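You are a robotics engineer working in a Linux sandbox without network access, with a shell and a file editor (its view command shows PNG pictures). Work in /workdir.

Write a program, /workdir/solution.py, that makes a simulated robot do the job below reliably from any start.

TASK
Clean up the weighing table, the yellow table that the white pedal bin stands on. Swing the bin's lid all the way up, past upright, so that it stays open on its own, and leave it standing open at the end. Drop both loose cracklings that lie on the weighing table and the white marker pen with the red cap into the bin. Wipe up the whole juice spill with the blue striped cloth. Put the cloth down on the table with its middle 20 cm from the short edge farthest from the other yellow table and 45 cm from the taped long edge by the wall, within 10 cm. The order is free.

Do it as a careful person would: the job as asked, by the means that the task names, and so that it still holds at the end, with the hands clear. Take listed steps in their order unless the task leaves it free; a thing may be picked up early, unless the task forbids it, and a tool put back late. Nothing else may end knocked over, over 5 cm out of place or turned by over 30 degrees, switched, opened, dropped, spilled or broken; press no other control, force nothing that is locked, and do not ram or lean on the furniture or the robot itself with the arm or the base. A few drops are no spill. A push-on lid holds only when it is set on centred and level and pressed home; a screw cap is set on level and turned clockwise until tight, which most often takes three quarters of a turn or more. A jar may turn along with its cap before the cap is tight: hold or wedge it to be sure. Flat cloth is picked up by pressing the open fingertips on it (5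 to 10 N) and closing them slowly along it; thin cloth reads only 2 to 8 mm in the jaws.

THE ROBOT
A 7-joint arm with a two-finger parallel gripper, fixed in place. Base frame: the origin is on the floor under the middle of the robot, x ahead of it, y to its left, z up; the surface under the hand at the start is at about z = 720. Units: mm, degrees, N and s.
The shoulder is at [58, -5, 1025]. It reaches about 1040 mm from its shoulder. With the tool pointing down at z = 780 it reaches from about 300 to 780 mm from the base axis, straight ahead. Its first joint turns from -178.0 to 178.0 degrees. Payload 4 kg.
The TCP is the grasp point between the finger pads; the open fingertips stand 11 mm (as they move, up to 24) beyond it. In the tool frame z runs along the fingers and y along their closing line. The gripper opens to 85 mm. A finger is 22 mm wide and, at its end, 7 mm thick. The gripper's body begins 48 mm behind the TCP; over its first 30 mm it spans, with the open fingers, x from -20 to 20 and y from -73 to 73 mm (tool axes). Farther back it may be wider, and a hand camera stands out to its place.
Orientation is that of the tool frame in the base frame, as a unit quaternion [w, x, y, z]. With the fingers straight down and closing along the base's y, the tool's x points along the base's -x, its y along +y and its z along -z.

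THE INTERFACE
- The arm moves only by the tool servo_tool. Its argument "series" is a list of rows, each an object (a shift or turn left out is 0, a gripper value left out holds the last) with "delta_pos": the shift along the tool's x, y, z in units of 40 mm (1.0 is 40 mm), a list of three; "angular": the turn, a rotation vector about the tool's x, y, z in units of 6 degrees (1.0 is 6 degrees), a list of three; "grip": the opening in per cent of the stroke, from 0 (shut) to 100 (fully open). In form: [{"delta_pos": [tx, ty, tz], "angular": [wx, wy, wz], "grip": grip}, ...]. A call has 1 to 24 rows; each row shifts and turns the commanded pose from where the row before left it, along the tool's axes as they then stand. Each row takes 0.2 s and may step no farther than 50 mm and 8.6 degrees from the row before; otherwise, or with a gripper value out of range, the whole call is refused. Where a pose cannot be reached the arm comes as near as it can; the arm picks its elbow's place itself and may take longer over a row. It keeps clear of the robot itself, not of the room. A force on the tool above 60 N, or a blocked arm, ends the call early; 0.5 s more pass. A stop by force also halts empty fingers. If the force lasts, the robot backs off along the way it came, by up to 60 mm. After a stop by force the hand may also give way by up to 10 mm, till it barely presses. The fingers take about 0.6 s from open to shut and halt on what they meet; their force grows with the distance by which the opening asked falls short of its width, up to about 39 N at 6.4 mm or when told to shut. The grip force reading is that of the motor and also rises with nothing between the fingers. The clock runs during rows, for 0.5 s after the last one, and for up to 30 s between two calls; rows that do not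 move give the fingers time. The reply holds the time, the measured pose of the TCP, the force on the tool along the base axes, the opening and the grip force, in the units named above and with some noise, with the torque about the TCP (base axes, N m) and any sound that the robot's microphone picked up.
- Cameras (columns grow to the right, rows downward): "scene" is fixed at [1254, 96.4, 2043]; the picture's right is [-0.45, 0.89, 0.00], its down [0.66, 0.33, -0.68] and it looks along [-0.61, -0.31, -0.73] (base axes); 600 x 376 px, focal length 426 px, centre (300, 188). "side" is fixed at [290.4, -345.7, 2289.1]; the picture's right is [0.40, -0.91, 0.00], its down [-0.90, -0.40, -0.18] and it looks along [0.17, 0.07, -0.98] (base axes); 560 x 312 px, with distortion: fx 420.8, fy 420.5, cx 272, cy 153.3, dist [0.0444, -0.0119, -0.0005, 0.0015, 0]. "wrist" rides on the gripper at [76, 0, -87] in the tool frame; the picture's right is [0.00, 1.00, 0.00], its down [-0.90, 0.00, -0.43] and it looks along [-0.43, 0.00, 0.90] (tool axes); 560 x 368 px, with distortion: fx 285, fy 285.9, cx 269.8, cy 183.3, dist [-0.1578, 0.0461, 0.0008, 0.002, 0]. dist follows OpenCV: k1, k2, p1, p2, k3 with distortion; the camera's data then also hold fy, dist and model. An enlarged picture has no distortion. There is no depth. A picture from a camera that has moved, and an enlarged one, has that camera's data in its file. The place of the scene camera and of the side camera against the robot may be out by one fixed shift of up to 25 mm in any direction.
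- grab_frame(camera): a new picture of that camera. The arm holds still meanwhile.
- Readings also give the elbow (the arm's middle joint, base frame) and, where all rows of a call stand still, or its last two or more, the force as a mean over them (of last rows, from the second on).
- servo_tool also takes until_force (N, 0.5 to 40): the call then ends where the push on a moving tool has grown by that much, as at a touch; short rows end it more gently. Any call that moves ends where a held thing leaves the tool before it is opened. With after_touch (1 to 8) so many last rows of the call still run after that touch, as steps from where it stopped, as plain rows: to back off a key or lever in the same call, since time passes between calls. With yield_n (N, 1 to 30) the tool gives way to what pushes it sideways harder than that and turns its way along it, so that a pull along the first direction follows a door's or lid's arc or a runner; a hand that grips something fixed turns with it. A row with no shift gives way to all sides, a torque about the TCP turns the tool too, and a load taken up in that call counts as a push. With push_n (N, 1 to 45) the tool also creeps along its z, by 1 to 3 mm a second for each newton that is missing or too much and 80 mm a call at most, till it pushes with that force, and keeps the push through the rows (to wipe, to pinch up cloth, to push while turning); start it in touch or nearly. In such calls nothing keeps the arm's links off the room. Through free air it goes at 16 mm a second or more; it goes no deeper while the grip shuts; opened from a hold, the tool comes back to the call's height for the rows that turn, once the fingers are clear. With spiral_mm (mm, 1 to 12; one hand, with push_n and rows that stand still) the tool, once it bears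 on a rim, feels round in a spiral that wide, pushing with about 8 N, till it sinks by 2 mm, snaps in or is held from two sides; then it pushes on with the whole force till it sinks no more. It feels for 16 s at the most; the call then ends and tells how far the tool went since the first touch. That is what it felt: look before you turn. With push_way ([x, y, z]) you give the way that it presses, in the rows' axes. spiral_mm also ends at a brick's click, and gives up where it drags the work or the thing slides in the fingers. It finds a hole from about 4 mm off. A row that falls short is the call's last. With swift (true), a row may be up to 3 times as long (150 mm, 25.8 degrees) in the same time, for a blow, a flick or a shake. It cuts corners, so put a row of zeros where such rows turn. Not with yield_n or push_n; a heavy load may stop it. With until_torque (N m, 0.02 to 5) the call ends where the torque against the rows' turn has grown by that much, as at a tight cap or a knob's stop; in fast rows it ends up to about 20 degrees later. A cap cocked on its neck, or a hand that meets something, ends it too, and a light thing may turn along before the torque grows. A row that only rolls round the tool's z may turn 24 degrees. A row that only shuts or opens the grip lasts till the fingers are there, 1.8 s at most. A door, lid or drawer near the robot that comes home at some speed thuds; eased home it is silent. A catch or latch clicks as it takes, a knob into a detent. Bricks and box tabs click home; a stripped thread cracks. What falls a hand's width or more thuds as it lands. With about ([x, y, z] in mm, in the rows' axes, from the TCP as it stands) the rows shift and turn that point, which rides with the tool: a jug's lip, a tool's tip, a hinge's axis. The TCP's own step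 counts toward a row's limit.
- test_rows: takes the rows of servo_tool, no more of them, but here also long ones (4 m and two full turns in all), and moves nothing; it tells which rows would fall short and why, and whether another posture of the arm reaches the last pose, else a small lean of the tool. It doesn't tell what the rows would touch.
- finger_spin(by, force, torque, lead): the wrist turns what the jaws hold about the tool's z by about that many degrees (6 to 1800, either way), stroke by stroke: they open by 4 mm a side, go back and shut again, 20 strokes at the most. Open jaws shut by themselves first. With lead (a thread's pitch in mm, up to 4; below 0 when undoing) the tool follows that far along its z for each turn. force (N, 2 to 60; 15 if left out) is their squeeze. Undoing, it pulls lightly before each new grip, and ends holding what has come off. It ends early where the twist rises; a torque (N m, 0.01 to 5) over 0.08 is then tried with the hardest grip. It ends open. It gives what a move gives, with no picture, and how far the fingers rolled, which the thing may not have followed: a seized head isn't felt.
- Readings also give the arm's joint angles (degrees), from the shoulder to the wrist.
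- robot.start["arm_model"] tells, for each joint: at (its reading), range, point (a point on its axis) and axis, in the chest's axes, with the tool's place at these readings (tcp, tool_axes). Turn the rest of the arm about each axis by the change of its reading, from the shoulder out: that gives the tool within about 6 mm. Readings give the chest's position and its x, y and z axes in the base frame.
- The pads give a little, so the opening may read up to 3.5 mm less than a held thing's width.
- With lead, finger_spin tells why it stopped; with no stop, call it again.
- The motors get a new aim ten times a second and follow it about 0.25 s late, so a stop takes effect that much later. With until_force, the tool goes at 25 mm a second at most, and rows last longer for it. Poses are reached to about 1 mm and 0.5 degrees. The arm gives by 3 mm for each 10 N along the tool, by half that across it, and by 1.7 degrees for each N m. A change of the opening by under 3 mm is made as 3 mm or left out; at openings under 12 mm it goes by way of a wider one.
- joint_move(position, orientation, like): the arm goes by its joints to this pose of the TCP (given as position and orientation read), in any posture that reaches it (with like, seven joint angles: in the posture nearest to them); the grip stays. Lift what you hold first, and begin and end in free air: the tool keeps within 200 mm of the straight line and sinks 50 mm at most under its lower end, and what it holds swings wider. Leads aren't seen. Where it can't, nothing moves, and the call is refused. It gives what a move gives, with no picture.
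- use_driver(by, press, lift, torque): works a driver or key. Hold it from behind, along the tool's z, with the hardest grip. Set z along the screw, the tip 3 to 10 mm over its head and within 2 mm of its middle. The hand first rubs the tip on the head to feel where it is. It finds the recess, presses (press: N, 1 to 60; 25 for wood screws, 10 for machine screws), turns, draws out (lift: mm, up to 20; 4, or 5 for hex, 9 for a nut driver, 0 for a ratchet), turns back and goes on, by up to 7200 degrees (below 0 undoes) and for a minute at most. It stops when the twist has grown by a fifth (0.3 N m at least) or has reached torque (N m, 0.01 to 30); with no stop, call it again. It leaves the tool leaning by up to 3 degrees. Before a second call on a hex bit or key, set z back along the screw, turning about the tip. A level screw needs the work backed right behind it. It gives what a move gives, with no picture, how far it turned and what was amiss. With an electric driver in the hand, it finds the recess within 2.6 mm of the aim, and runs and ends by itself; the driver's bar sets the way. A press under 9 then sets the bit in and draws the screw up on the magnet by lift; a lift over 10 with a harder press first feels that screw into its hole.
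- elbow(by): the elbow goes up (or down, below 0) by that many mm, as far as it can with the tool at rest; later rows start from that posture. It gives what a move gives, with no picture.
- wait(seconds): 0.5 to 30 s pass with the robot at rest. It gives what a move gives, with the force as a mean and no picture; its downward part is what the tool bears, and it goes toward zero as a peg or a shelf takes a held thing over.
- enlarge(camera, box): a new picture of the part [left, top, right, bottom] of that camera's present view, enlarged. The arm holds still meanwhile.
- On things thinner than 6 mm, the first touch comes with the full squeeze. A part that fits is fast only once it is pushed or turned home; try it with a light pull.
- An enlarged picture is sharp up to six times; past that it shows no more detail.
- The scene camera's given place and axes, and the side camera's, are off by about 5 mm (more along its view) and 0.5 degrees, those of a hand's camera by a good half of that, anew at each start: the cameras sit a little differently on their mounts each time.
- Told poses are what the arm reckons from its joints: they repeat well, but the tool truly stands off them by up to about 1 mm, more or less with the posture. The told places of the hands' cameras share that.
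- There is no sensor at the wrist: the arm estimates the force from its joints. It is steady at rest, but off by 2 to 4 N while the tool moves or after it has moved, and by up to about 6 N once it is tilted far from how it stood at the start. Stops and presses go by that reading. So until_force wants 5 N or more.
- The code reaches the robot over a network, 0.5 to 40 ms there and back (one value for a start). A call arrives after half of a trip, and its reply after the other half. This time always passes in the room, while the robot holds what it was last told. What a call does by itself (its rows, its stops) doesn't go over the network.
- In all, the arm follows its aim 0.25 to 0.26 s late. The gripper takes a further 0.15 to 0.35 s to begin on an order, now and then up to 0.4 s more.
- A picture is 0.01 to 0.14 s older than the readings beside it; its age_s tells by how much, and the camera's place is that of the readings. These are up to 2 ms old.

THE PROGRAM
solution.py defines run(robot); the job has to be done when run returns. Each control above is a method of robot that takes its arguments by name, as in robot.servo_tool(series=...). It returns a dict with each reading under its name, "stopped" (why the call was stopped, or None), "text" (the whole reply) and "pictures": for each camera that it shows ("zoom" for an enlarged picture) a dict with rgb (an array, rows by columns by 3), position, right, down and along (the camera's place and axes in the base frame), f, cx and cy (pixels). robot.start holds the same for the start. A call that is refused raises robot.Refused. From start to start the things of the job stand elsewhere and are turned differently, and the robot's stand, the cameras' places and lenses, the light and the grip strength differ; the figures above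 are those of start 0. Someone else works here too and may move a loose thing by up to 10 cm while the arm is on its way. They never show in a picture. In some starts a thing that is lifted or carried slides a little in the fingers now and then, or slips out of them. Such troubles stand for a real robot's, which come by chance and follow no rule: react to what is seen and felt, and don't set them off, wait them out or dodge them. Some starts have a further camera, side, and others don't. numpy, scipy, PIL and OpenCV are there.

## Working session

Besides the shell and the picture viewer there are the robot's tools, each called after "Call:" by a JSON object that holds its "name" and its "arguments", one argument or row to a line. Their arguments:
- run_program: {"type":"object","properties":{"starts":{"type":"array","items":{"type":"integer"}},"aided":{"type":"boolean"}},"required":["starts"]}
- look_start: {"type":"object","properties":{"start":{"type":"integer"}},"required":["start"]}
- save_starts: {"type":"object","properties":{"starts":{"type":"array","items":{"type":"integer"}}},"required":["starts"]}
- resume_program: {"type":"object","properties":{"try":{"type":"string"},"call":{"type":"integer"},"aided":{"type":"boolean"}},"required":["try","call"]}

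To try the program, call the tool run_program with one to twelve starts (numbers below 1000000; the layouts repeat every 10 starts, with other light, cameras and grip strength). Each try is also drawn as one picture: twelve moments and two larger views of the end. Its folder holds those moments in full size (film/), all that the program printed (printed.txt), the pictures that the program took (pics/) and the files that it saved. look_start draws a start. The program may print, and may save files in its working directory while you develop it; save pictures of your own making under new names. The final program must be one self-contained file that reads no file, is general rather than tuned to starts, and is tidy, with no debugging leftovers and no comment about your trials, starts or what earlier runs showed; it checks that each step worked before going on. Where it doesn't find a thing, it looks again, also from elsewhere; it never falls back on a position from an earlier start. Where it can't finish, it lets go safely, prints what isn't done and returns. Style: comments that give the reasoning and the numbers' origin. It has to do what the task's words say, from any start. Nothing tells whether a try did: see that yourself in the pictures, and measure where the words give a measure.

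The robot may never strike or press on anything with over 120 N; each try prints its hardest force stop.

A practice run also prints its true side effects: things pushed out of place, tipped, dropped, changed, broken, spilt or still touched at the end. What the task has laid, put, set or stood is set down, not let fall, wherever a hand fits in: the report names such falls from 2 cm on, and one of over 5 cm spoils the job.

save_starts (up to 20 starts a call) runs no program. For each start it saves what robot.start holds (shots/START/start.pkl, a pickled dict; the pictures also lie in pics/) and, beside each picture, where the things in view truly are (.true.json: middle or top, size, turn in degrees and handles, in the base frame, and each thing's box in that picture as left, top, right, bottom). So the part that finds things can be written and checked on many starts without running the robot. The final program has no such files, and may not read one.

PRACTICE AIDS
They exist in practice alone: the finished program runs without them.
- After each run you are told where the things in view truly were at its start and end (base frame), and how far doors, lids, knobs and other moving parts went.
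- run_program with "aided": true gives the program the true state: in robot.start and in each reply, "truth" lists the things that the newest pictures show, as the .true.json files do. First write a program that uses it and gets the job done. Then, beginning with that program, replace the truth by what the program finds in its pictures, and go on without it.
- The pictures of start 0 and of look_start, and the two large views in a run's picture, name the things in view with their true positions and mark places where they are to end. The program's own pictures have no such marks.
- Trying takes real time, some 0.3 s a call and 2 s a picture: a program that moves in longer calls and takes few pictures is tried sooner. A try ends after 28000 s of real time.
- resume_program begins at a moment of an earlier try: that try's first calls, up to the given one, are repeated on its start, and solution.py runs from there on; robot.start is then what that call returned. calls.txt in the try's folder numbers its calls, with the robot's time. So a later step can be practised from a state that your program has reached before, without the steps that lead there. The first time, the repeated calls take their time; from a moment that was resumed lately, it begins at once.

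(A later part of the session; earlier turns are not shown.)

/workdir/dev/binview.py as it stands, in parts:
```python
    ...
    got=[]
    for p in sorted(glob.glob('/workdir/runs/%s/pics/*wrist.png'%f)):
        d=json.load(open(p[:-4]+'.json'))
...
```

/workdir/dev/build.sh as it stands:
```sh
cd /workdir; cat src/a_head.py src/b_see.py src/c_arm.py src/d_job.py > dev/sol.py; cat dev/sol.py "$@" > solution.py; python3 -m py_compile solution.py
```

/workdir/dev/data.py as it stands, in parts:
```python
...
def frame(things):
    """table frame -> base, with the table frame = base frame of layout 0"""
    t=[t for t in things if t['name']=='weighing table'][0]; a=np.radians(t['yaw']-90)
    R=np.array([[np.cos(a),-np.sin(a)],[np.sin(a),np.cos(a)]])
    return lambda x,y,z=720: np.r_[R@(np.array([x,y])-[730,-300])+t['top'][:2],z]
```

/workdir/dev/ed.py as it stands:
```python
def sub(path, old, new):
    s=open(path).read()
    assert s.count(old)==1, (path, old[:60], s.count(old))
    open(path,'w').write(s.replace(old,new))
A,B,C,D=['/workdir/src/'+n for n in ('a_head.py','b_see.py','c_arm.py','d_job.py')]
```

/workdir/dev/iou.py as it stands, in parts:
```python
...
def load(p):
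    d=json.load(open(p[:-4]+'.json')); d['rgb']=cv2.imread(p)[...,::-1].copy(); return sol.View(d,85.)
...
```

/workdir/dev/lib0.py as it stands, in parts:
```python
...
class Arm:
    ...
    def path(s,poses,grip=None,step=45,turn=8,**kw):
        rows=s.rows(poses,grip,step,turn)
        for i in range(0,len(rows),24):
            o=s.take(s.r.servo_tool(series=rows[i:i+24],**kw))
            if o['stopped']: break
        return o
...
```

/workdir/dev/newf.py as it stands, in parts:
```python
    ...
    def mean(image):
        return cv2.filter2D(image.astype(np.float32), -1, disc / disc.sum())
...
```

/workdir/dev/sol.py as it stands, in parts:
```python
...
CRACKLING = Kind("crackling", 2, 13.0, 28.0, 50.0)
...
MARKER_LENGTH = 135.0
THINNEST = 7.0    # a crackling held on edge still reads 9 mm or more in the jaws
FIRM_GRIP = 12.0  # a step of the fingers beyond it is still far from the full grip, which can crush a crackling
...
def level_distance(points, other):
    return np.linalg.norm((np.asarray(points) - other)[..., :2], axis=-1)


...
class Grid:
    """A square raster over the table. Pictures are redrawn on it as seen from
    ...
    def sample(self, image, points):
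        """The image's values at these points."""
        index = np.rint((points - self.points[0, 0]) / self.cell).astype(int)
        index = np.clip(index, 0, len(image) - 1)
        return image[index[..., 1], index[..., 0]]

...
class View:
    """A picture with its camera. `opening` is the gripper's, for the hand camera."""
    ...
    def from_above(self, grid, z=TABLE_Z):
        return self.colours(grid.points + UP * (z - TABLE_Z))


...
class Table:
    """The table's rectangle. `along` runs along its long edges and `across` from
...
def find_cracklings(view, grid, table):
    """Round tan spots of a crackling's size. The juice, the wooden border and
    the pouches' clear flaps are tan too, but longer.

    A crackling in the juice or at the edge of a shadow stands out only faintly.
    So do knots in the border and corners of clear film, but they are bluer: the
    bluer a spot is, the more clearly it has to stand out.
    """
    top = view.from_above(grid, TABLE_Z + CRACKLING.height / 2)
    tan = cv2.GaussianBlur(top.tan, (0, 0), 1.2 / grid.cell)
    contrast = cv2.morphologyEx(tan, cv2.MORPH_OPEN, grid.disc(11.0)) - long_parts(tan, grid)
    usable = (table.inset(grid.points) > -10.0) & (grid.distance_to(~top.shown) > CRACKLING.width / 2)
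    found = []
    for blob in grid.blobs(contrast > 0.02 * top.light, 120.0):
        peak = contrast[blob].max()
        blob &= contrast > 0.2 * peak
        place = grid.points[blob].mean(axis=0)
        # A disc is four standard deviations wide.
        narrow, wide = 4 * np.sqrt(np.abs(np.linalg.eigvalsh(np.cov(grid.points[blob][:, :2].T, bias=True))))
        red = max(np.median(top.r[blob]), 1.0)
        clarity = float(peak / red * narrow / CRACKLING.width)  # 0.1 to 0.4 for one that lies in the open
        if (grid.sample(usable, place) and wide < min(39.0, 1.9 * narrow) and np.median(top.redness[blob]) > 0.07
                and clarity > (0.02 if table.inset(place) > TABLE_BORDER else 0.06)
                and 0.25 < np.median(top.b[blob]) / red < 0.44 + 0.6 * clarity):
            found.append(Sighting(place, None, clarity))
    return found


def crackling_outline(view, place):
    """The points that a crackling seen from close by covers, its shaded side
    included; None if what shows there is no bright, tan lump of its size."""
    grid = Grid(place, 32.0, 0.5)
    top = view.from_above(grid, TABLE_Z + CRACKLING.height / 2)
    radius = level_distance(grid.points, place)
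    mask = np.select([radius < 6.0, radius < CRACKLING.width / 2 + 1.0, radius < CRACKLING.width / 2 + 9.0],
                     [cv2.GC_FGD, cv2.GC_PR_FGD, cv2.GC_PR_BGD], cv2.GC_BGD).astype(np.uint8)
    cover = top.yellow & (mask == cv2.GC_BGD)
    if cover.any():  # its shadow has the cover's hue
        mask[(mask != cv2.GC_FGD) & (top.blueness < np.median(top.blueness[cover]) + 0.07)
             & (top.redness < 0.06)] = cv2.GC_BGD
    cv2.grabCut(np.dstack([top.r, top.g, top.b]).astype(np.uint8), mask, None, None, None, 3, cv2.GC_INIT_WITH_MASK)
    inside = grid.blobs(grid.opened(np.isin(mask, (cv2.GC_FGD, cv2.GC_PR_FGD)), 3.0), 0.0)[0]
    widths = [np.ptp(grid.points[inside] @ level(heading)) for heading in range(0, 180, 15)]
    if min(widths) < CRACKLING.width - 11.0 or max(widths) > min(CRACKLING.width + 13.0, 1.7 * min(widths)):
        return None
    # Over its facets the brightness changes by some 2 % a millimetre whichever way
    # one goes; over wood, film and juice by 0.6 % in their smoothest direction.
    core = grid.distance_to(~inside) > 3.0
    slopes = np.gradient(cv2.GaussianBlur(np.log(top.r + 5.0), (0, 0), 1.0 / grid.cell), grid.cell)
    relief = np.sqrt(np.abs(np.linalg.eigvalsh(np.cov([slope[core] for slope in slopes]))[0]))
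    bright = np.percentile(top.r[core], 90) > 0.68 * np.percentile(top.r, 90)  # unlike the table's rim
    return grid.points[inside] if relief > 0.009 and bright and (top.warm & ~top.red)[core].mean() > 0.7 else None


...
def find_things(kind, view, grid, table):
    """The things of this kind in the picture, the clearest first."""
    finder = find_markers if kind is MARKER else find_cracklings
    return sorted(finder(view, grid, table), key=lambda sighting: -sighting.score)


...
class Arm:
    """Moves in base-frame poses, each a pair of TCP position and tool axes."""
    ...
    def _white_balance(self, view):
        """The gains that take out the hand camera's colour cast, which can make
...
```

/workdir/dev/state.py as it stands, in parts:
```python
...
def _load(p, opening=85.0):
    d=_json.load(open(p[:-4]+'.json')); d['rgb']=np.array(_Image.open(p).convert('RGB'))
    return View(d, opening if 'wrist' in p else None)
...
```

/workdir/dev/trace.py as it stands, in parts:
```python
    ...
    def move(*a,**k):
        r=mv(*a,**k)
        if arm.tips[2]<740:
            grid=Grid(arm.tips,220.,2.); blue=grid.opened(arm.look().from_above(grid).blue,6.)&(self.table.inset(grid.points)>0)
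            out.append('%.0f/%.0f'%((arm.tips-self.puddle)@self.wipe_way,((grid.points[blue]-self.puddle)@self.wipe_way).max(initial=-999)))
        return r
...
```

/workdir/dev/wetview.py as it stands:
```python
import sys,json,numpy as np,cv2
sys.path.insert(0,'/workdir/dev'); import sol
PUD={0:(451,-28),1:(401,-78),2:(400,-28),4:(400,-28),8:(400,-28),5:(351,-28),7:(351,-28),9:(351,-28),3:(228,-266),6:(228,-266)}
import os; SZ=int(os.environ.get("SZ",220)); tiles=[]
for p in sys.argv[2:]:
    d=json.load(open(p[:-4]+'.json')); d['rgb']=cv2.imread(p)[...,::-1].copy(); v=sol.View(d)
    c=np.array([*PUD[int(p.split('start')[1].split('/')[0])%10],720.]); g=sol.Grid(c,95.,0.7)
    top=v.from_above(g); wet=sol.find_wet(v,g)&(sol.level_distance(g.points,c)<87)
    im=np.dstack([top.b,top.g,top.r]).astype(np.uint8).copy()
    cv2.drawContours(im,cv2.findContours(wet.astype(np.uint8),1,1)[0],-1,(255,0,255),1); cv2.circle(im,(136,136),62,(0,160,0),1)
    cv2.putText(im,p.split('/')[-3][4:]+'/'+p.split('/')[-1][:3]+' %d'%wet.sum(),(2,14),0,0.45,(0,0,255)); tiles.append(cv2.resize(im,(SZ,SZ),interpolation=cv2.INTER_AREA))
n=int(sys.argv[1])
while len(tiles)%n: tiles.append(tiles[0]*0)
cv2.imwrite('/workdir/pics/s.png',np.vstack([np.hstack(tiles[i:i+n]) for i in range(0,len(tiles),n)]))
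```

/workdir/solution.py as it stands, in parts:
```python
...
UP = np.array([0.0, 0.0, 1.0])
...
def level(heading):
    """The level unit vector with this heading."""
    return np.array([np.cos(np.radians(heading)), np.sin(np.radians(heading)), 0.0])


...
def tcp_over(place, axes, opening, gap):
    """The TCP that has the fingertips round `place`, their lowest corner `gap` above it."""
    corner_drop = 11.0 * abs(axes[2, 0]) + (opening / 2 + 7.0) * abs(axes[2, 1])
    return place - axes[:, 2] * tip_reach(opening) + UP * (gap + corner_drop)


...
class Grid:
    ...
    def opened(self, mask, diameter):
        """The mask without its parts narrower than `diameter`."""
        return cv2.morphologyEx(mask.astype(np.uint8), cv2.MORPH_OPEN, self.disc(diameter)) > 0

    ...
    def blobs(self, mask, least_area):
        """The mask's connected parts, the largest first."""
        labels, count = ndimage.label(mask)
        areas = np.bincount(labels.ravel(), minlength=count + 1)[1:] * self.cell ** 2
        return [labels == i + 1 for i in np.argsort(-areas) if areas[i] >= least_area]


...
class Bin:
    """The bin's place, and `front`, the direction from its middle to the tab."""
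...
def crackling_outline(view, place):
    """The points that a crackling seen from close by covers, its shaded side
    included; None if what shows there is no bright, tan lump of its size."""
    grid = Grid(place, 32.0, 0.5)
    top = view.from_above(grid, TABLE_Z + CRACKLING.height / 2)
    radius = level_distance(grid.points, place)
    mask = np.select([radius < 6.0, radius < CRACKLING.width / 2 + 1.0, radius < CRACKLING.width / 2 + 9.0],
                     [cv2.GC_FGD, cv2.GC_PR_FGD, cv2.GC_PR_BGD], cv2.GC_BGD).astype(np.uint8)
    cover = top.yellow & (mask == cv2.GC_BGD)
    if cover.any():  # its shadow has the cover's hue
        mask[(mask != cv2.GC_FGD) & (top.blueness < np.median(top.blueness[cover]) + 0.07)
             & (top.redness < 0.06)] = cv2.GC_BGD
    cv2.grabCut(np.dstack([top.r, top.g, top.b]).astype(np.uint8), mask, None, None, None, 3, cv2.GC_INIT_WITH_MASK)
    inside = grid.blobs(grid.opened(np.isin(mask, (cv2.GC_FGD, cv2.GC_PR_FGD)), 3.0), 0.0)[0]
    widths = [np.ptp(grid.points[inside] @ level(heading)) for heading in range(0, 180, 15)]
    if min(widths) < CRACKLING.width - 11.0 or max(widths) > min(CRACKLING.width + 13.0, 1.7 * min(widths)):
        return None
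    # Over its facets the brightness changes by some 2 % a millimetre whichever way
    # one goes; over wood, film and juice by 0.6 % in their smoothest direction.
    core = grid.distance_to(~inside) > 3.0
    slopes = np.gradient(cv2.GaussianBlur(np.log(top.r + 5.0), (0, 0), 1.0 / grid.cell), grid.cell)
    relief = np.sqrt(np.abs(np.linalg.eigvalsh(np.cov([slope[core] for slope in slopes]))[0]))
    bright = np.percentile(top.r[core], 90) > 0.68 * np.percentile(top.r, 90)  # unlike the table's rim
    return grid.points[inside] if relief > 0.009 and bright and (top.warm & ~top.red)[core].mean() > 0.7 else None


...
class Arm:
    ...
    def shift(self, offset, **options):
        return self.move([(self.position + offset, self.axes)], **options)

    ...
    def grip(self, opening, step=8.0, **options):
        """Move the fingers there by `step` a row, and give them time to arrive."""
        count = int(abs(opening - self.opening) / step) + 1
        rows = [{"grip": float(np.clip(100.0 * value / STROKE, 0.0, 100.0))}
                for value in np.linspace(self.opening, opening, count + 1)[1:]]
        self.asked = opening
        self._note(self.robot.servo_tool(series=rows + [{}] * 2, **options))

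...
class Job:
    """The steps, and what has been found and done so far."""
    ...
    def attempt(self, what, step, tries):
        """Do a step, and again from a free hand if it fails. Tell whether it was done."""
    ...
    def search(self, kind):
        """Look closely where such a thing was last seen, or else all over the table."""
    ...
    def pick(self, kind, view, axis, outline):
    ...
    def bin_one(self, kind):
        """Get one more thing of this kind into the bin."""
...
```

View /workdir/pics/s.png

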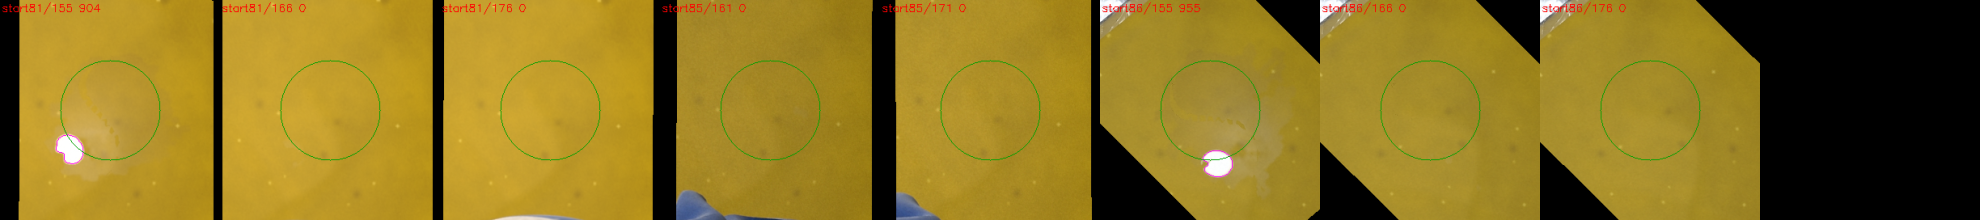

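Call:
{"name": "run_program", "arguments": {
  "starts": [73410,73411,73412,73413,73414,73415,73416,73417,73418,73419]
}}

```text
start 73410: the program ran to its end; ended at 341 s after 170 calls; force stops 0; side effects: none; picture: runs/059_start73410/film.png
truly, at the start (base frame, mm): pedal bin lid middle [599.0, -469.0, 1083.0], turned to -0.0 degrees (shut 0.0, open 94.0); pork crackling middle [391.0, 116.0, 727.0], turned -168.0 degrees; pedal bin middle [600.0, -470.0, 892.0], turned -135.0 degrees; pork crackling middle [374.0, 5.0, 726.0], turned -81.0 degrees; marker pen middle [440.0, 170.0, 729.0], turned -180.0 degrees; dish cloth middle [699.0, -49.0, 721.0], its own corners [[875.0, -185.0, 721.0], [835.0, 116.0, 721.0], [533.0, 81.0, 721.0], [573.0, -219.0, 721.0]], 100% lying open; weighing table top [730.0, -300.0, 720.0], turned 90.0 degrees
truly, at the end (base frame, mm): pedal bin lid middle [705.0, -575.0, 1194.0], turned to 94.0 degrees (shut 0.0, open 94.0); pork crackling middle [615.0, -541.0, 751.0], turned -167.0 degrees; pedal bin middle [600.0, -470.0, 892.0], turned -135.0 degrees; pork crackling middle [684.0, -492.0, 749.0], turned 148.0 degrees; marker pen middle [606.0, -472.0, 753.0], turned 139.0 degrees; dish cloth middle [572.0, 57.0, 735.0], its own corners [[627.0, 92.0, 724.0], [577.0, 61.0, 721.0], [522.0, 32.0, 734.0], [599.0, 34.0, 722.0]], 15% lying open; weighing table top [730.0, -300.0, 720.0], turned 90.0 degrees
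truly, parts that move: pedal bin lid turns from 0 (shut) to 94 (open) degrees: -0 at the start, -0 to 94 on the way, 94 at the end; pedal turns from 0 (shut) to 6 (open) degrees: -0 at the start, -0 to -0 on the way, -0 at the end
crackling: the fingers rode up on it, so it was not lifted
Done.

start 73411: the program ran to its end; ended at 288 s after 152 calls; force stops 0; side effects: none; picture: runs/059_start73411/film.png
truly, at the start (base frame, mm): pedal bin lid middle [549.0, -519.0, 1083.0], turned to -0.0 degrees (shut 0.0, open 94.0); pork crackling middle [335.0, 42.0, 727.0], turned 73.0 degrees; pedal bin middle [550.0, -520.0, 892.0], turned -135.0 degrees; pork crackling middle [335.0, -190.0, 726.0], turned -45.0 degrees; marker pen middle [390.0, 120.0, 729.0], turned -180.0 degrees; dish cloth middle [649.0, -99.0, 721.0], its own corners [[825.0, -235.0, 721.0], [785.0, 66.0, 721.0], [483.0, 31.0, 721.0], [523.0, -269.0, 721.0]], 100% lying open; weighing table top [680.0, -350.0, 720.0], turned 90.0 degrees
truly, at the end (base frame, mm): pedal bin lid middle [655.0, -625.0, 1194.0], turned to 94.0 degrees (shut 0.0, open 94.0); pork crackling middle [565.0, -457.0, 751.0], turned 63.0 degrees; pedal bin middle [550.0, -520.0, 892.0], turned -135.0 degrees; pork crackling middle [523.0, -615.0, 749.0], turned -56.0 degrees; marker pen middle [593.0, -505.0, 752.0], turned 144.0 degrees; dish cloth middle [526.0, -11.0, 736.0], its own corners [[543.0, -23.0, 722.0], [584.0, 3.0, 721.0], [480.0, 17.0, 727.0], [495.0, -17.0, 736.0]], 18% lying open; weighing table top [680.0, -350.0, 720.0], turned 90.0 degrees
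truly, parts that move: pedal bin lid turns from 0 (shut) to 94 (open) degrees: -0 at the start, -0 to 94 on the way, 94 at the end; pedal turns from 0 (shut) to 6 (open) degrees: -0 at the start, -0 to -0 on the way, -0 at the end
marker: it is no longer where it was seen
Done.

start 73412: the program ran to its end; ended at 344 s after 182 calls; force stops 0; side effects: none; picture: runs/059_start73412/film.png
truly, at the start (base frame, mm): pedal bin lid middle [549.0, -469.0, 1083.0], turned to -0.0 degrees (shut 0.0, open 94.0); pork crackling middle [306.0, 132.0, 727.0], turned 3.0 degrees; pedal bin middle [550.0, -470.0, 892.0], turned -135.0 degrees; pork crackling middle [390.0, -109.0, 726.0], turned -170.0 degrees; marker pen middle [390.0, 170.0, 729.0], turned -180.0 degrees; dish cloth middle [649.0, -49.0, 721.0], its own corners [[825.0, -185.0, 721.0], [785.0, 116.0, 721.0], [483.0, 81.0, 721.0], [523.0, -219.0, 721.0]], 100% lying open; weighing table top [680.0, -300.0, 720.0], turned 90.0 degrees
truly, at the end (base frame, mm): pedal bin lid middle [655.0, -575.0, 1194.0], turned to 94.0 degrees (shut 0.0, open 94.0); pork crackling middle [493.0, -393.0, 751.0], turned -81.0 degrees; pedal bin middle [550.0, -470.0, 892.0], turned -135.0 degrees; pork crackling middle [583.0, -543.0, 750.0], turned 12.0 degrees; marker pen middle [560.0, -468.0, 752.0], turned 136.0 degrees; dish cloth middle [521.0, 51.0, 733.0], its own corners [[575.0, 92.0, 730.0], [538.0, 95.0, 721.0], [465.0, 85.0, 721.0], [469.0, 11.0, 721.0]], 21% lying open; weighing table top [680.0, -300.0, 720.0], turned 90.0 degrees
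truly, parts that move: pedal bin lid turns from 0 (shut) to 94 (open) degrees: -0 at the start, -0 to 94 on the way, 94 at the end; pedal turns from 0 (shut) to 6 (open) degrees: -0 at the start, -0 to -0 on the way, -0 at the end
crackling: the fingers rode up on it, so it was not lifted
crackling: the fingers rode up on it, so it was not lifted
crackling: stopped in row 8: the held thing left the tool; the commanded pose is now the measured one
Done.

start 73413: the program ran to its end; ended at 300 s after 147 calls; force stops 0; side effects: none; picture: runs/059_start73413/film.png
truly, at the start (base frame, mm): pedal bin lid middle [21.0, -685.0, 1083.0], turned to -0.0 degrees (shut 0.0, open 94.0); pork crackling middle [346.0, -46.0, 727.0], turned -20.0 degrees; pedal bin middle [21.0, -686.0, 892.0], turned -180.0 degrees; pork crackling middle [150.0, -229.0, 726.0], turned 61.0 degrees; marker pen middle [361.0, -120.0, 729.0], turned 135.0 degrees; dish cloth middle [389.0, -458.0, 721.0], its own corners [[417.0, -678.0, 721.0], [602.0, -438.0, 721.0], [364.0, -249.0, 721.0], [180.0, -489.0, 721.0]], 100% lying open; weighing table top [233.0, -658.0, 720.0], turned 45.0 degrees
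truly, at the end (base frame, mm): pedal bin lid middle [21.0, -834.0, 1194.0], turned to 94.0 degrees (shut 0.0, open 94.0); pork crackling middle [84.0, -770.0, 750.0], turned -49.0 degrees; pedal bin middle [21.0, -686.0, 892.0], turned 180.0 degrees; pork crackling middle [-27.0, -707.0, 750.0], turned 7.0 degrees; marker pen middle [22.0, -694.0, 753.0], turned 89.0 degrees; dish cloth middle [375.0, -295.0, 736.0], its own corners [[351.0, -315.0, 729.0], [412.0, -302.0, 721.0], [356.0, -271.0, 722.0], [337.0, -285.0, 732.0]], 17% lying open; weighing table top [233.0, -658.0, 720.0], turned 45.0 degrees
truly, parts that move: pedal bin lid turns from 0 (shut) to 94 (open) degrees: -0 at the start, -0 to 94 on the way, 94 at the end; pedal turns from 0 (shut) to 6 (open) degrees: -0 at the start, -0 to -0 on the way, -0 at the end
Done.

start 73414: the program ran to its end; ended at 430 s after 246 calls; force stops 0; side effects: none; picture: runs/059_start73414/film.png
truly, at the start (base frame, mm): pedal bin lid middle [549.0, -469.0, 1083.0], turned to -0.0 degrees (shut 0.0, open 94.0); pork crackling middle [377.0, 231.0, 727.0], turned -80.0 degrees; pedal bin middle [550.0, -470.0, 892.0], turned -135.0 degrees; pork crackling middle [306.0, -204.0, 726.0], turned 89.0 degrees; marker pen middle [390.0, 170.0, 729.0], turned -180.0 degrees; dish cloth middle [649.0, -49.0, 721.0], its own corners [[825.0, -185.0, 721.0], [785.0, 116.0, 721.0], [483.0, 81.0, 721.0], [523.0, -219.0, 721.0]], 100% lying open; weighing table top [680.0, -300.0, 720.0], turned 90.0 degrees
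truly, at the end (base frame, mm): pedal bin lid middle [655.0, -575.0, 1194.0], turned to 94.0 degrees (shut 0.0, open 94.0); pork crackling middle [527.0, -479.0, 751.0], turned -174.0 degrees; pedal bin middle [550.0, -470.0, 892.0], turned -135.0 degrees; pork crackling middle [619.0, -523.0, 750.0], turned 174.0 degrees; marker pen middle [555.0, -472.0, 753.0], turned 134.0 degrees; dish cloth middle [530.0, 39.0, 733.0], its own corners [[567.0, 59.0, 723.0], [600.0, 76.0, 726.0], [497.0, 83.0, 725.0], [492.0, 46.0, 733.0]], 21% lying open; weighing table top [680.0, -300.0, 720.0], turned 90.0 degrees
truly, parts that move: pedal bin lid turns from 0 (shut) to 94 (open) degrees: -0 at the start, -0 to 94 on the way, 94 at the end; pedal turns from 0 (shut) to 6 (open) degrees: -0 at the start, -0 to -0 on the way, -0 at the end
crackling: stopped in row 9: the held thing left the tool; the commanded pose is now the measured one
crackling: it was found neither on the table nor in the bin
crackling: it was found neither on the table nor in the bin
crackling: it was found neither on the table nor in the bin
Done.

start 73415: the program ran to its end; ended at 306 s after 154 calls; force stops 0; side effects: none; picture: runs/059_start73415/film.png
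truly, at the start (base frame, mm): pedal bin lid middle [499.0, -469.0, 1083.0], turned to -0.0 degrees (shut 0.0, open 94.0); pork crackling middle [304.0, 79.0, 727.0], turned 3.0 degrees; pedal bin middle [500.0, -470.0, 892.0], turned -135.0 degrees; pork crackling middle [276.0, -207.0, 726.0], turned -88.0 degrees; marker pen middle [340.0, 170.0, 729.0], turned -180.0 degrees; dish cloth middle [599.0, -49.0, 721.0], its own corners [[775.0, -185.0, 721.0], [735.0, 116.0, 721.0], [433.0, 81.0, 721.0], [473.0, -219.0, 721.0]], 100% lying open; weighing table top [630.0, -300.0, 720.0], turned 90.0 degrees
truly, at the end (base frame, mm): pedal bin lid middle [605.0, -575.0, 1194.0], turned to 94.0 degrees (shut 0.0, open 94.0); pork crackling middle [528.0, -562.0, 751.0], turned -38.0 degrees; pedal bin middle [500.0, -470.0, 892.0], turned -135.0 degrees; pork crackling middle [414.0, -438.0, 750.0], turned -2.0 degrees; marker pen middle [503.0, -471.0, 753.0], turned 133.0 degrees; dish cloth middle [461.0, 39.0, 733.0], its own corners [[495.0, 42.0, 734.0], [499.0, 114.0, 728.0], [384.0, 19.0, 722.0], [412.0, 13.0, 727.0]], 19% lying open; weighing table top [630.0, -300.0, 720.0], turned 90.0 degrees
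truly, parts that move: pedal bin lid turns from 0 (shut) to 94 (open) degrees: -0 at the start, -0 to 94 on the way, 94 at the end; pedal turns from 0 (shut) to 6 (open) degrees: -0 at the start, -0 to -0 on the way, -0 at the end
crackling: the fingers rode up on it, so it was not lifted
Done.

start 73416: the program ran to its end; ended at 293 s after 150 calls; force stops 0; side effects: none; picture: runs/059_start73416/film.png
truly, at the start (base frame, mm): pedal bin lid middle [21.0, -685.0, 1083.0], turned to -0.0 degrees (shut 0.0, open 94.0); pork crackling middle [316.0, -232.0, 727.0], turned -167.0 degrees; pedal bin middle [21.0, -686.0, 892.0], turned -180.0 degrees; pork crackling middle [140.0, -211.0, 726.0], turned -53.0 degrees; marker pen middle [361.0, -120.0, 729.0], turned 135.0 degrees; dish cloth middle [389.0, -458.0, 721.0], its own corners [[417.0, -678.0, 721.0], [602.0, -438.0, 721.0], [364.0, -249.0, 721.0], [180.0, -489.0, 721.0]], 100% lying open; weighing table top [233.0, -658.0, 720.0], turned 45.0 degrees
truly, at the end (base frame, mm): pedal bin lid middle [21.0, -834.0, 1194.0], turned to 94.0 degrees (shut 0.0, open 94.0); pork crackling middle [20.0, -665.0, 751.0], turned 58.0 degrees; pedal bin middle [21.0, -686.0, 892.0], turned 180.0 degrees; pork crackling middle [-54.0, -620.0, 750.0], turned -74.0 degrees; marker pen middle [-6.0, -685.0, 753.0], turned 109.0 degrees; dish cloth middle [369.0, -312.0, 734.0], its own corners [[406.0, -376.0, 736.0], [437.0, -277.0, 726.0], [358.0, -237.0, 723.0], [321.0, -307.0, 730.0]], 22% lying open; weighing table top [233.0, -658.0, 720.0], turned 45.0 degrees
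truly, parts that move: pedal bin lid turns from 0 (shut) to 94 (open) degrees: -0 at the start, -0 to 94 on the way, 94 at the end; pedal turns from 0 (shut) to 6 (open) degrees: -0 at the start, -0 to -0 on the way, -0 at the end
marker: it is no longer where it was seen
Done.

start 73417: the program ran to its end; ended at 317 s after 164 calls; force stops 0; side effects: none; picture: runs/059_start73417/film.png
truly, at the start (base frame, mm): pedal bin lid middle [499.0, -469.0, 1083.0], turned to -0.0 degrees (shut 0.0, open 94.0); pork crackling middle [353.0, 233.0, 727.0], turned -46.0 degrees; pedal bin middle [500.0, -470.0, 892.0], turned -135.0 degrees; pork crackling middle [275.0, -283.0, 726.0], turned -110.0 degrees; marker pen middle [340.0, 170.0, 729.0], turned -180.0 degrees; dish cloth middle [599.0, -49.0, 721.0], its own corners [[775.0, -185.0, 721.0], [735.0, 116.0, 721.0], [433.0, 81.0, 721.0], [473.0, -219.0, 721.0]], 100% lying open; weighing table top [630.0, -300.0, 720.0], turned 90.0 degrees
truly, at the end (base frame, mm): pedal bin lid middle [605.0, -575.0, 1194.0], turned to 94.0 degrees (shut 0.0, open 94.0); pork crackling middle [420.0, -404.0, 749.0], turned -162.0 degrees; pedal bin middle [500.0, -470.0, 892.0], turned -135.0 degrees; pork crackling middle [600.0, -476.0, 749.0], turned -161.0 degrees; marker pen middle [537.0, -496.0, 752.0], turned 157.0 degrees; dish cloth middle [463.0, 67.0, 732.0], its own corners [[539.0, 45.0, 721.0], [537.0, 85.0, 721.0], [441.0, 99.0, 721.0], [415.0, 16.0, 721.0]], 21% lying open; weighing table top [630.0, -300.0, 720.0], turned 90.0 degrees
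truly, parts that move: pedal bin lid turns from 0 (shut) to 94 (open) degrees: -0 at the start, -0 to 94 on the way, 94 at the end; pedal turns from 0 (shut) to 6 (open) degrees: -0 at the start, -0 to -0 on the way, -0 at the end
crackling: stopped in row 4: the held thing left the tool; the commanded pose is now the measured one
marker: it is no longer where it was seen
Done.

start 73418: the program ran to its end; ended at 305 s after 155 calls; force stops 0; side effects: none; picture: runs/059_start73418/film.png
truly, at the start (base frame, mm): pedal bin lid middle [549.0, -469.0, 1083.0], turned to -0.0 degrees (shut 0.0, open 94.0); pork crackling middle [470.0, 224.0, 727.0], turned -79.0 degrees; pedal bin middle [550.0, -470.0, 892.0], turned -135.0 degrees; pork crackling middle [416.0, 81.0, 726.0], turned -70.0 degrees; marker pen middle [390.0, 170.0, 729.0], turned -180.0 degrees; dish cloth middle [649.0, -49.0, 721.0], its own corners [[825.0, -185.0, 721.0], [785.0, 116.0, 721.0], [483.0, 81.0, 721.0], [523.0, -219.0, 721.0]], 100% lying open; weighing table top [680.0, -300.0, 720.0], turned 90.0 degrees
truly, at the end (base frame, mm): pedal bin lid middle [655.0, -575.0, 1194.0], turned to 94.0 degrees (shut 0.0, open 94.0); pork crackling middle [495.0, -551.0, 751.0], turned -98.0 degrees; pedal bin middle [550.0, -470.0, 892.0], turned -135.0 degrees; pork crackling middle [513.0, -487.0, 750.0], turned 40.0 degrees; marker pen middle [562.0, -468.0, 752.0], turned 131.0 degrees; dish cloth middle [516.0, 24.0, 732.0], its own corners [[547.0, 29.0, 721.0], [562.0, 88.0, 722.0], [491.0, -5.0, 721.0], [483.0, 65.0, 725.0]], 20% lying open; weighing table top [680.0, -300.0, 720.0], turned 90.0 degrees
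truly, parts that move: pedal bin lid turns from 0 (shut) to 94 (open) degrees: -0 at the start, -0 to 94 on the way, 94 at the end; pedal turns from 0 (shut) to 6 (open) degrees: -0 at the start, -0 to -0 on the way, -0 at the end
marker: it is no longer where it was seen
Done.

start 73419: the program ran to its end; ended at 307 s after 161 calls; force stops 0; side effects: none; picture: runs/059_start73419/film.png
truly, at the start (base frame, mm): pedal bin lid middle [499.0, -469.0, 1083.0], turned to -0.0 degrees (shut 0.0, open 94.0); pork crackling middle [285.0, -117.0, 727.0], turned 162.0 degrees; pedal bin middle [500.0, -470.0, 892.0], turned -135.0 degrees; pork crackling middle [275.0, -186.0, 726.0], turned 142.0 degrees; marker pen middle [340.0, 170.0, 729.0], turned -180.0 degrees; dish cloth middle [599.0, -49.0, 721.0], its own corners [[775.0, -185.0, 721.0], [735.0, 116.0, 721.0], [433.0, 81.0, 721.0], [473.0, -219.0, 721.0]], 100% lying open; weighing table top [630.0, -300.0, 720.0], turned 90.0 degrees
truly, at the end (base frame, mm): pedal bin lid middle [605.0, -575.0, 1194.0], turned to 94.0 degrees (shut 0.0, open 94.0); pork crackling middle [482.0, -552.0, 750.0], turned 128.0 degrees; pedal bin middle [500.0, -470.0, 892.0], turned -135.0 degrees; pork crackling middle [559.0, -469.0, 749.0], turned -126.0 degrees; marker pen middle [504.0, -473.0, 753.0], turned 133.0 degrees; dish cloth middle [467.0, 59.0, 733.0], its own corners [[503.0, 47.0, 722.0], [510.0, 89.0, 721.0], [460.0, 81.0, 721.0], [397.0, 29.0, 726.0]], 17% lying open; weighing table top [630.0, -300.0, 720.0], turned 90.0 degrees
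truly, parts that move: pedal bin lid turns from 0 (shut) to 94 (open) degrees: -0 at the start, -0 to 94 on the way, 94 at the end; pedal turns from 0 (shut) to 6 (open) degrees: -0 at the start, -0 to -0 on the way, -0 at the end
crackling: the fingers rode up on it, so it was not lifted
Done.
```

```bash
cd /workdir && python3 - <<'E'
import glob,json,numpy as np
ps=sorted(glob.glob('runs/059_start73414/pics/*wrist.json'))
out=[]
for p in ps:
    d=json.load(open(p))
    if d['position'][2]<1100: out.append('%s:%d,%d,%d'%(p.split('/')[-1][:3],*d['position']))
print(' '.join(out))
E
for d in runs/059_start*; do echo -n "$(ls $d/pics/*zoom.png | wc -l) "; done; L=""; for d in runs/059_start*; do L="$L $(ls $d/pics/*zoom.png | tail -1)"; done; SZ=190 python3 dev/wetview.py 10 $L
```

```text
020:399,-103,961 024:412,49,961 045:365,-257,980 049:380,-187,848 063:665,-238,980 065:438,275,980 069:431,284,848 090:460,207,983 093:462,169,854 123:484,-77,980 132:701,-159,980 137:704,-159,983 155:486,-78,981 163:702,-157,982 168:703,-162,982 185:486,-77,980 194:703,-157,981 200:703,-160,983 211:734,-124,915 225:492,154,1033 235:492,154,1031 245:492,155,1031 260:706,-179,980 263:687,-211,849
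3 3 3 3 3 3 3 3 3 3 
```

View /workdir/pics/s.png

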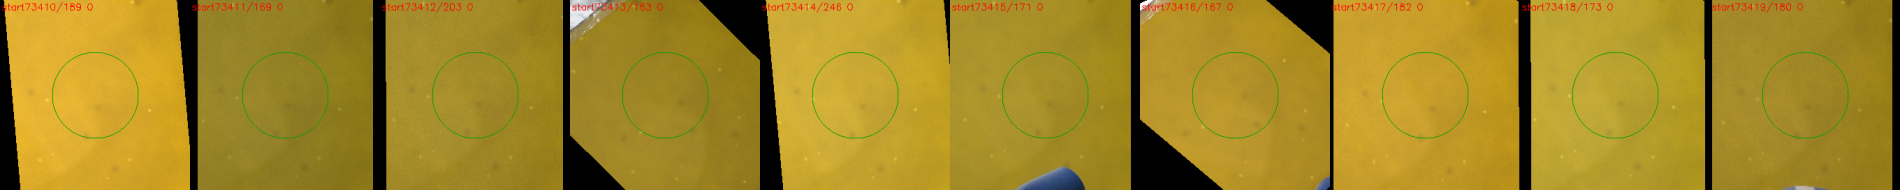

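```bash
cd /workdir && cat > dev/t30.py <<'E'
import sys,json,glob,numpy as np,cv2
sys.path.insert(0,'/workdir/dev'); import sol
from sol import *
def load(p):
    d=json.load(open(p[:-4]+'.json')); d['rgb']=cv2.imread(p)[...,::-1].copy(); return View(d,85. if 'wrist' in p else None)
f='runs/059_start73414/pics/'
ps=sorted(glob.glob(f+'*.png'))
v0=load(f+'000_wrist.png')
class A: pass
a=A(); a.axes=v0.axes.T@np.array([[0,1,0],[-.9,0,-.43],[-.43,0,.9]]); a.position=v0.position-a.axes@[76,0,-87]
G=Arm._white_balance(a,v0); print(G)
def L(p):
    v=load(p); v.rgb=np.minimum(np.rint(v.rgb*G),255).astype(np.uint8); return v
table=Table([L(p) for p in [p for p in ps if 'wrist' in p][2:8]])
tiles=[]
def tr(frame,ev,arg):
    if frame.f_code.co_name!='crackling_outline': return None
    def loc(fr,ev,arg):
        if ev=='return': last.update(fr.f_locals)
        return loc
    return loc
for n in ('063','132','137','163','260'):
    v=L(f+n+'_wrist.png'); P=np.array([630.,-145,720])
    S=find_things(CRACKLING,v,Grid(P,210.,1.),table)
    near=[s for s in S if level_distance(s.place,P)<35]
    last={}; sys.settrace(tr); o=crackling_outline(v,near[0].place if near else P); sys.settrace(None)
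    print(n,[(s.place[:2].round(),round(s.score,2)) for s in S],o is not None,np.round([min(last['widths']),max(last['widths'])]),last.get('relief'),last.get('bright'))
    t=last['top']
    if 'core' in last: print('   ',np.percentile(t.r[last['core']],90),np.percentile(t.r,90),(t.warm&~t.red)[last['core']].mean())
    im=np.dstack([t.b,t.g,t.r]).astype(np.uint8).copy(); im=cv2.resize(im,(258,258))
    cv2.drawContours(im,[c*2 for c in cv2.findContours(last['inside'].astype(np.uint8),1,1)[0]],-1,(255,0,255),1); tiles.append(im)
cv2.imwrite('pics/s.png',np.hstack(tiles))
E
python3 dev/t30.py
```

```text
[1. 1. 1.]
063 [] False [19. 32.] None None
132 [] False [17. 33.] None None
137 [] False [17. 33.] None None
163 [] False [17. 29.] None None
260 [(array([ 635., -164.]), 0.25)] True [25. 30.] 0.023254750225467507 True
    239.0 192.0 0.9991755976916735
```

View /workdir/pics/s.png

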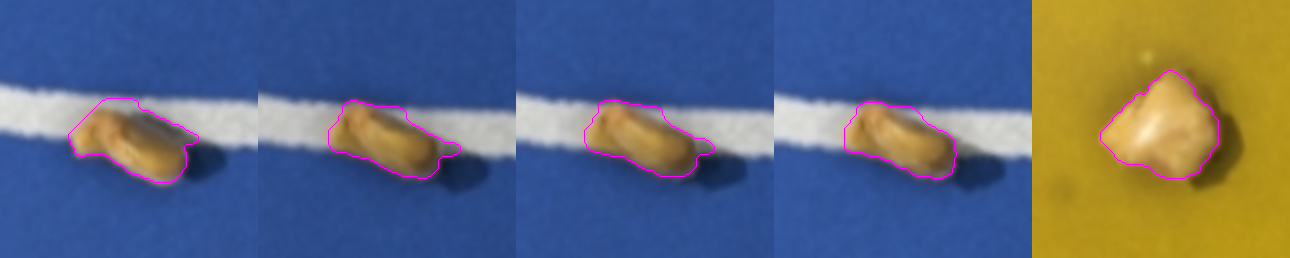

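```bash
cd /workdir && python3 - <<'E'
exec(open('dev/ed.py').read())
sub(B,'''        if (grid.sample(usable, place) and wide < min(39.0, 1.9 * narrow) and np.median(top.redness[blob]) > 0.07
''','''        longest = min(39.0, narrow * (ON_EDGE if clarity > 0.1 else 1.9))
        if (grid.sample(usable, place) and wide < longest and np.median(top.redness[blob]) > 0.07
''')
sub(B,'''    if min(widths) < CRACKLING.width - 11.0 or max(widths) > min(CRACKLING.width + 13.0, 1.7 * min(widths)):
        return None
''','''    if not CRACKLING.width - 8.0 < max(widths) < min(CRACKLING.width + 13.0, ON_EDGE * min(widths)):
        return None
    lies_flat = min(widths) > max(CRACKLING.width - 11.0, max(widths) / 1.7)
''')
sub(B,'''    # one goes; over wood, film and juice by 0.6 % in their smoothest direction.
''','''    # one goes; over wood, film and juice by 0.6 % in their smoothest direction. A
    # narrow spot is seldom a crackling, so it has to show its facets more clearly.
''')
sub(B,'''    return grid.points[inside] if relief > 0.009 and bright and (top.warm & ~top.red)[core].mean() > 0.7 else None
''','''    tan = (top.warm & ~top.red)[core].mean() > 0.7
    return grid.points[inside] if bright and tan and relief > (0.009 if lies_flat else 0.018) else None
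''')
sub(A,'''THINNEST = 7.0 ''','''ON_EDGE = 2.8     # a crackling that stands on its edge looks up to this many times as long as wide
THINNEST = 7.0 ''')
E
sh dev/build.sh; python3 dev/t30.py; nproc
cat > dev/t31.py <<'E'
import sys,json,glob,numpy as np,cv2
cv2.setNumThreads(1)
sys.path.insert(0,'/workdir/dev'); import sol, sol_055 as old
from sol import *
from multiprocessing import Pool
def load(p):
    d=json.load(open(p[:-4]+'.json')); d['rgb']=cv2.imread(p)[...,::-1].copy(); return View(d,85. if 'wrist' in p else None)
class A: pass
def one(f):
    ps=sorted(glob.glob(f+'/pics/*wrist.png')); v0=load(ps[0])
    a=A(); a.axes=v0.axes.T@np.array([[0,1,0],[-.9,0,-.43],[-.43,0,.9]]); a.position=v0.position-a.axes@[76,0,-87]
    G=Arm._white_balance(a,v0)
    def L(p):
        v=load(p); v.rgb=np.minimum(np.rint(v.rgb*G),255).astype(np.uint8); return v
    table=Table([L(p) for p in ps[2:8]]); out=[]; n=[0,0,0,0]
    for p in ps[2:]:
        v=L(p); z=v.position[2]; close=950<z<1000
        if not close and z<1200: continue
        P=v.position+v.axes[2]*(720-z)/v.axes[2][2]
        g=Grid(P,210.,1.) if close else Grid(P,400.,1.5)
        S=find_cracklings(v,g,table); So=old.find_cracklings(v,g,table)
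        for s in S:
            was=any(level_distance(s.place,o.place)<1 for o in So); n[close*2]+=1; n[close*2+1]+=not was
            if close:
                o=crackling_outline(v,s.place) is not None; oo=was and old.crackling_outline(v,s.place) is not None
                if o==oo: continue
                tag='close %d'%o
            elif was: continue
            else: tag='far'
            t=v.from_above(Grid(s.place,32.,0.5),726.); im=np.dstack([t.b,t.g,t.r]).astype(np.uint8).copy()
            cv2.putText(im,tag+' %.2f'%s.score,(2,12),0,0.4,(0,0,255)); cv2.putText(im,f.split('start')[1]+'/'+p.split('/')[-1][:3],(2,124),0,0.4,(0,0,255)); out.append(im)
    return out,n
R=Pool(4).map(one,sorted(glob.glob('runs/05[359]_*')))
tiles=[t for r in R for t in r[0]]; print(np.sum([r[1] for r in R],0),len(tiles)); tiles=tiles[:60]
while len(tiles)%12: tiles.append(tiles[0]*0)
cv2.imwrite('pics/s.png',np.vstack([np.hstack(tiles[i:i+12]) for i in range(0,len(tiles),12)]))
E
time python3 dev/t31.py
```

```text
[1. 1. 1.]
063 [(array([ 629., -141.]), 0.16)] True [19. 32.] 0.030430458518020988 True
    198.0 187.0 0.9089834515366431
132 [(array([ 629., -142.]), 0.19)] True [16. 33.] 0.03956176507106925 True
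    185.0 168.0 1.0
137 [(array([ 628., -143.]), 0.19)] True [16. 32.] 0.037313317164962154 True
    192.0 177.0 1.0
163 [(array([ 628., -142.]), 0.2)] True [16. 33.] 0.03861535825743773 True
    203.0 186.0 1.0
260 [(array([ 635., -164.]), 0.25)] True [25. 30.] 0.023254750225467507 True
    239.0 192.0 0.9991755976916735
2
[392  11 178   7] 18
real	1m1.589s
user	1m51.631s
sys	0m6.114s
```

View /workdir/pics/s.png

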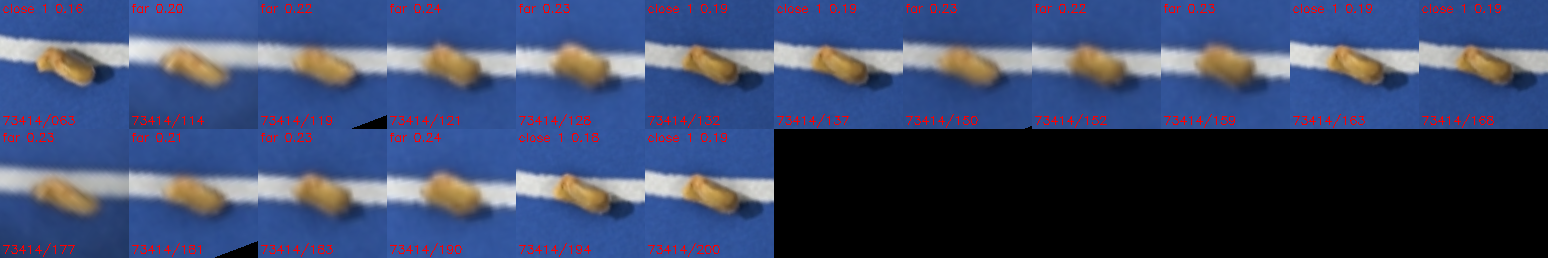

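```bash
cd /workdir && python3 - <<'E'
exec(open('dev/ed.py').read())
sub(B,'ON_EDGE if clarity > 0.1 else 1.9','ON_EDGE if clarity > 0.06 else 1.9')
sub(B,'''    inside = grid.blobs(grid.opened(np.isin(mask, (cv2.GC_FGD, cv2.GC_PR_FGD)), 3.0), 0.0)[0]
''','''    inside = ndimage.binary_propagation(radius < 5.0, mask=grid.opened(np.isin(mask, (cv2.GC_FGD, cv2.GC_PR_FGD)), 3.0))
''')
E
sh dev/build.sh; awk 'length>120' solution.py; python3 dev/t31.py
cat > dev/e21.py <<'E'

def run(robot):
    robot.start.setdefault('pictures',{})['wrist']=robot.grab_frame(camera='wrist')['pictures']['wrist']
    job=Job(robot); arm=job.arm
    pics=sorted(_glob.glob('/workdir/runs/059_start73414/pics/*.png'))
    job.survey_views=[_load(p) for p in [p for p in pics if 'wrist' in p][2:8]]
    job.table=Table(job.survey_views+[_load(p) for p in pics if '000_s' in p])
    job.bin=Bin(np.array([550,-470,720.]),level(135)); job.lid_open=True
    job.hints[CRACKLING].append(np.array([597.,-210,720]))
    # take it off the cloth, stand it on the bare cover, and find it again there
    job.pick(CRACKLING,*job.search(CRACKLING))
    P=np.array([480.,160,720]); arm.move([(tcp_over(P,arm.axes,arm.opening,45.),arm.axes)],step=20.)
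    arm.move([(tcp_over(P,arm.axes,arm.opening,0.3),arm.axes)],step=5.); arm.grip(45.,step=4.); arm.shift(UP*60,step=10.)
    job.hints[CRACKLING]=[P]
    print(job.attempt('crackling',lambda:job.bin_one(CRACKLING),3))
E
sh dev/build.sh dev/trace.py dev/state.py dev/e21.py; sed -n 40,56p runs/059_start73414/calls.txt | cut -c1-60 | tr '\n' ';'
```

```text
[400  19 180   9] 27
40 68.6 s grab_frame;41 70.8 s servo_tool;42 71.5 s servo_tool;43 73.8 s servo_tool;44 74.9 s servo_tool;45 76.0 s servo_tool;46 78.0 s servo_tool;47 79.4 s servo_tool;48 82.3 s servo_tool;49 84.3 s servo_tool;50 85.7 s servo_tool;51 85.7 s grab_frame;52 89.7 s servo_tool;53 89.7 s grab_frame;54 90.8 s servo_tool;55 92.1 s servo_tool;56 92.1 s grab_frame;
```

View /workdir/pics/s.png

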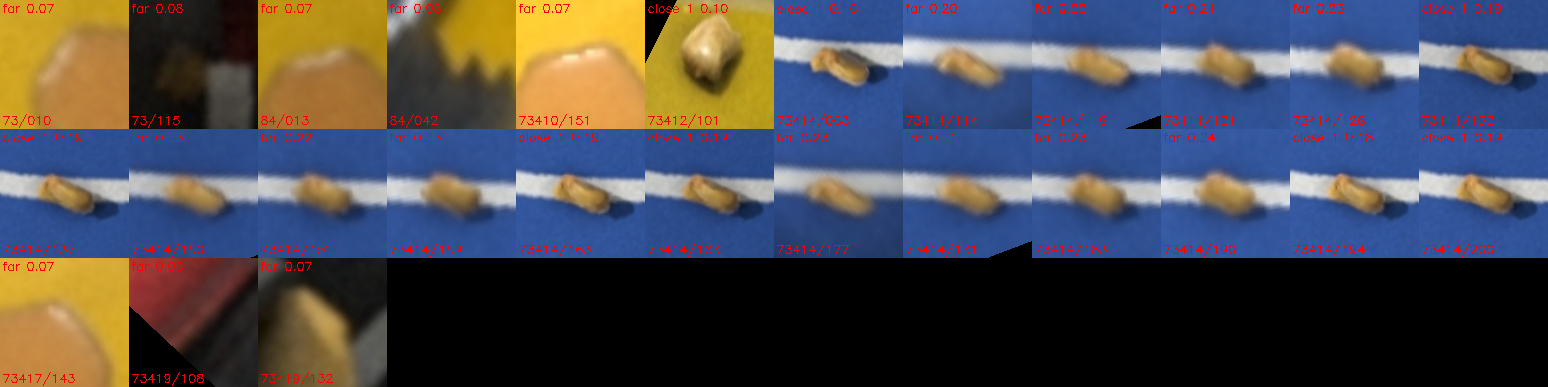

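Call:
{"name": "resume_program", "arguments": {
  "try": "059_start73414",
  "call": 51
}}

```text
start 73414: the program ran to its end; ended at 147 s after 42 calls; force stops 0; side effects: dish cloth was laid on the spill, not wiped over it; picture: runs/060_start73414/film.png
truly, at the start (base frame, mm): pedal bin lid middle [549.0, -469.0, 1083.0], turned to -0.0 degrees (shut 0.0, open 94.0); pork crackling middle [377.0, 231.0, 727.0], turned -80.0 degrees; pedal bin middle [550.0, -470.0, 892.0], turned -135.0 degrees; pork crackling middle [306.0, -204.0, 726.0], turned 89.0 degrees; marker pen middle [390.0, 170.0, 729.0], turned -180.0 degrees; dish cloth middle [649.0, -49.0, 721.0], its own corners [[825.0, -185.0, 721.0], [785.0, 116.0, 721.0], [483.0, 81.0, 721.0], [523.0, -219.0, 721.0]], 100% lying open; weighing table top [680.0, -300.0, 720.0], turned 90.0 degrees
truly, at the end (base frame, mm): pedal bin lid middle [655.0, -575.0, 1194.0], turned to 94.0 degrees (shut 0.0, open 94.0); pork crackling middle [377.0, 231.0, 727.0], turned -80.0 degrees; pedal bin middle [550.0, -470.0, 892.0], turned -135.0 degrees; pork crackling middle [577.0, -483.0, 750.0], turned -145.0 degrees; marker pen middle [390.0, 170.0, 729.0], turned -180.0 degrees; dish cloth middle [649.0, -49.0, 721.0], its own corners [[824.0, -185.0, 721.0], [785.0, 115.0, 721.0], [483.0, 81.0, 721.0], [523.0, -218.0, 721.0]], 100% lying open; weighing table top [680.0, -300.0, 720.0], turned 90.0 degrees; pouch bundle middle [429.0, -675.0, 820.0], turned 115.0 degrees; pouch bundle middle [417.0, -681.0, 820.0], turned 115.0 degrees; pedal middle [444.0, -364.0, 759.0], turned to -0.0 degrees (shut 0.0, open 6.0); pouch bundle middle [404.0, -687.0, 820.0], turned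 115.0 degrees; pouch bundle middle [392.0, -693.0, 820.0], turned 115.0 degrees
truly, parts that move: pedal bin lid turns from 0 (shut) to 94 (open) degrees: -0 at the start, -0 to 94 on the way, 94 at the end; pedal turns from 0 (shut) to 6 (open) degrees: -0 at the start, -0 to -0 on the way, -0 at the end
True
```

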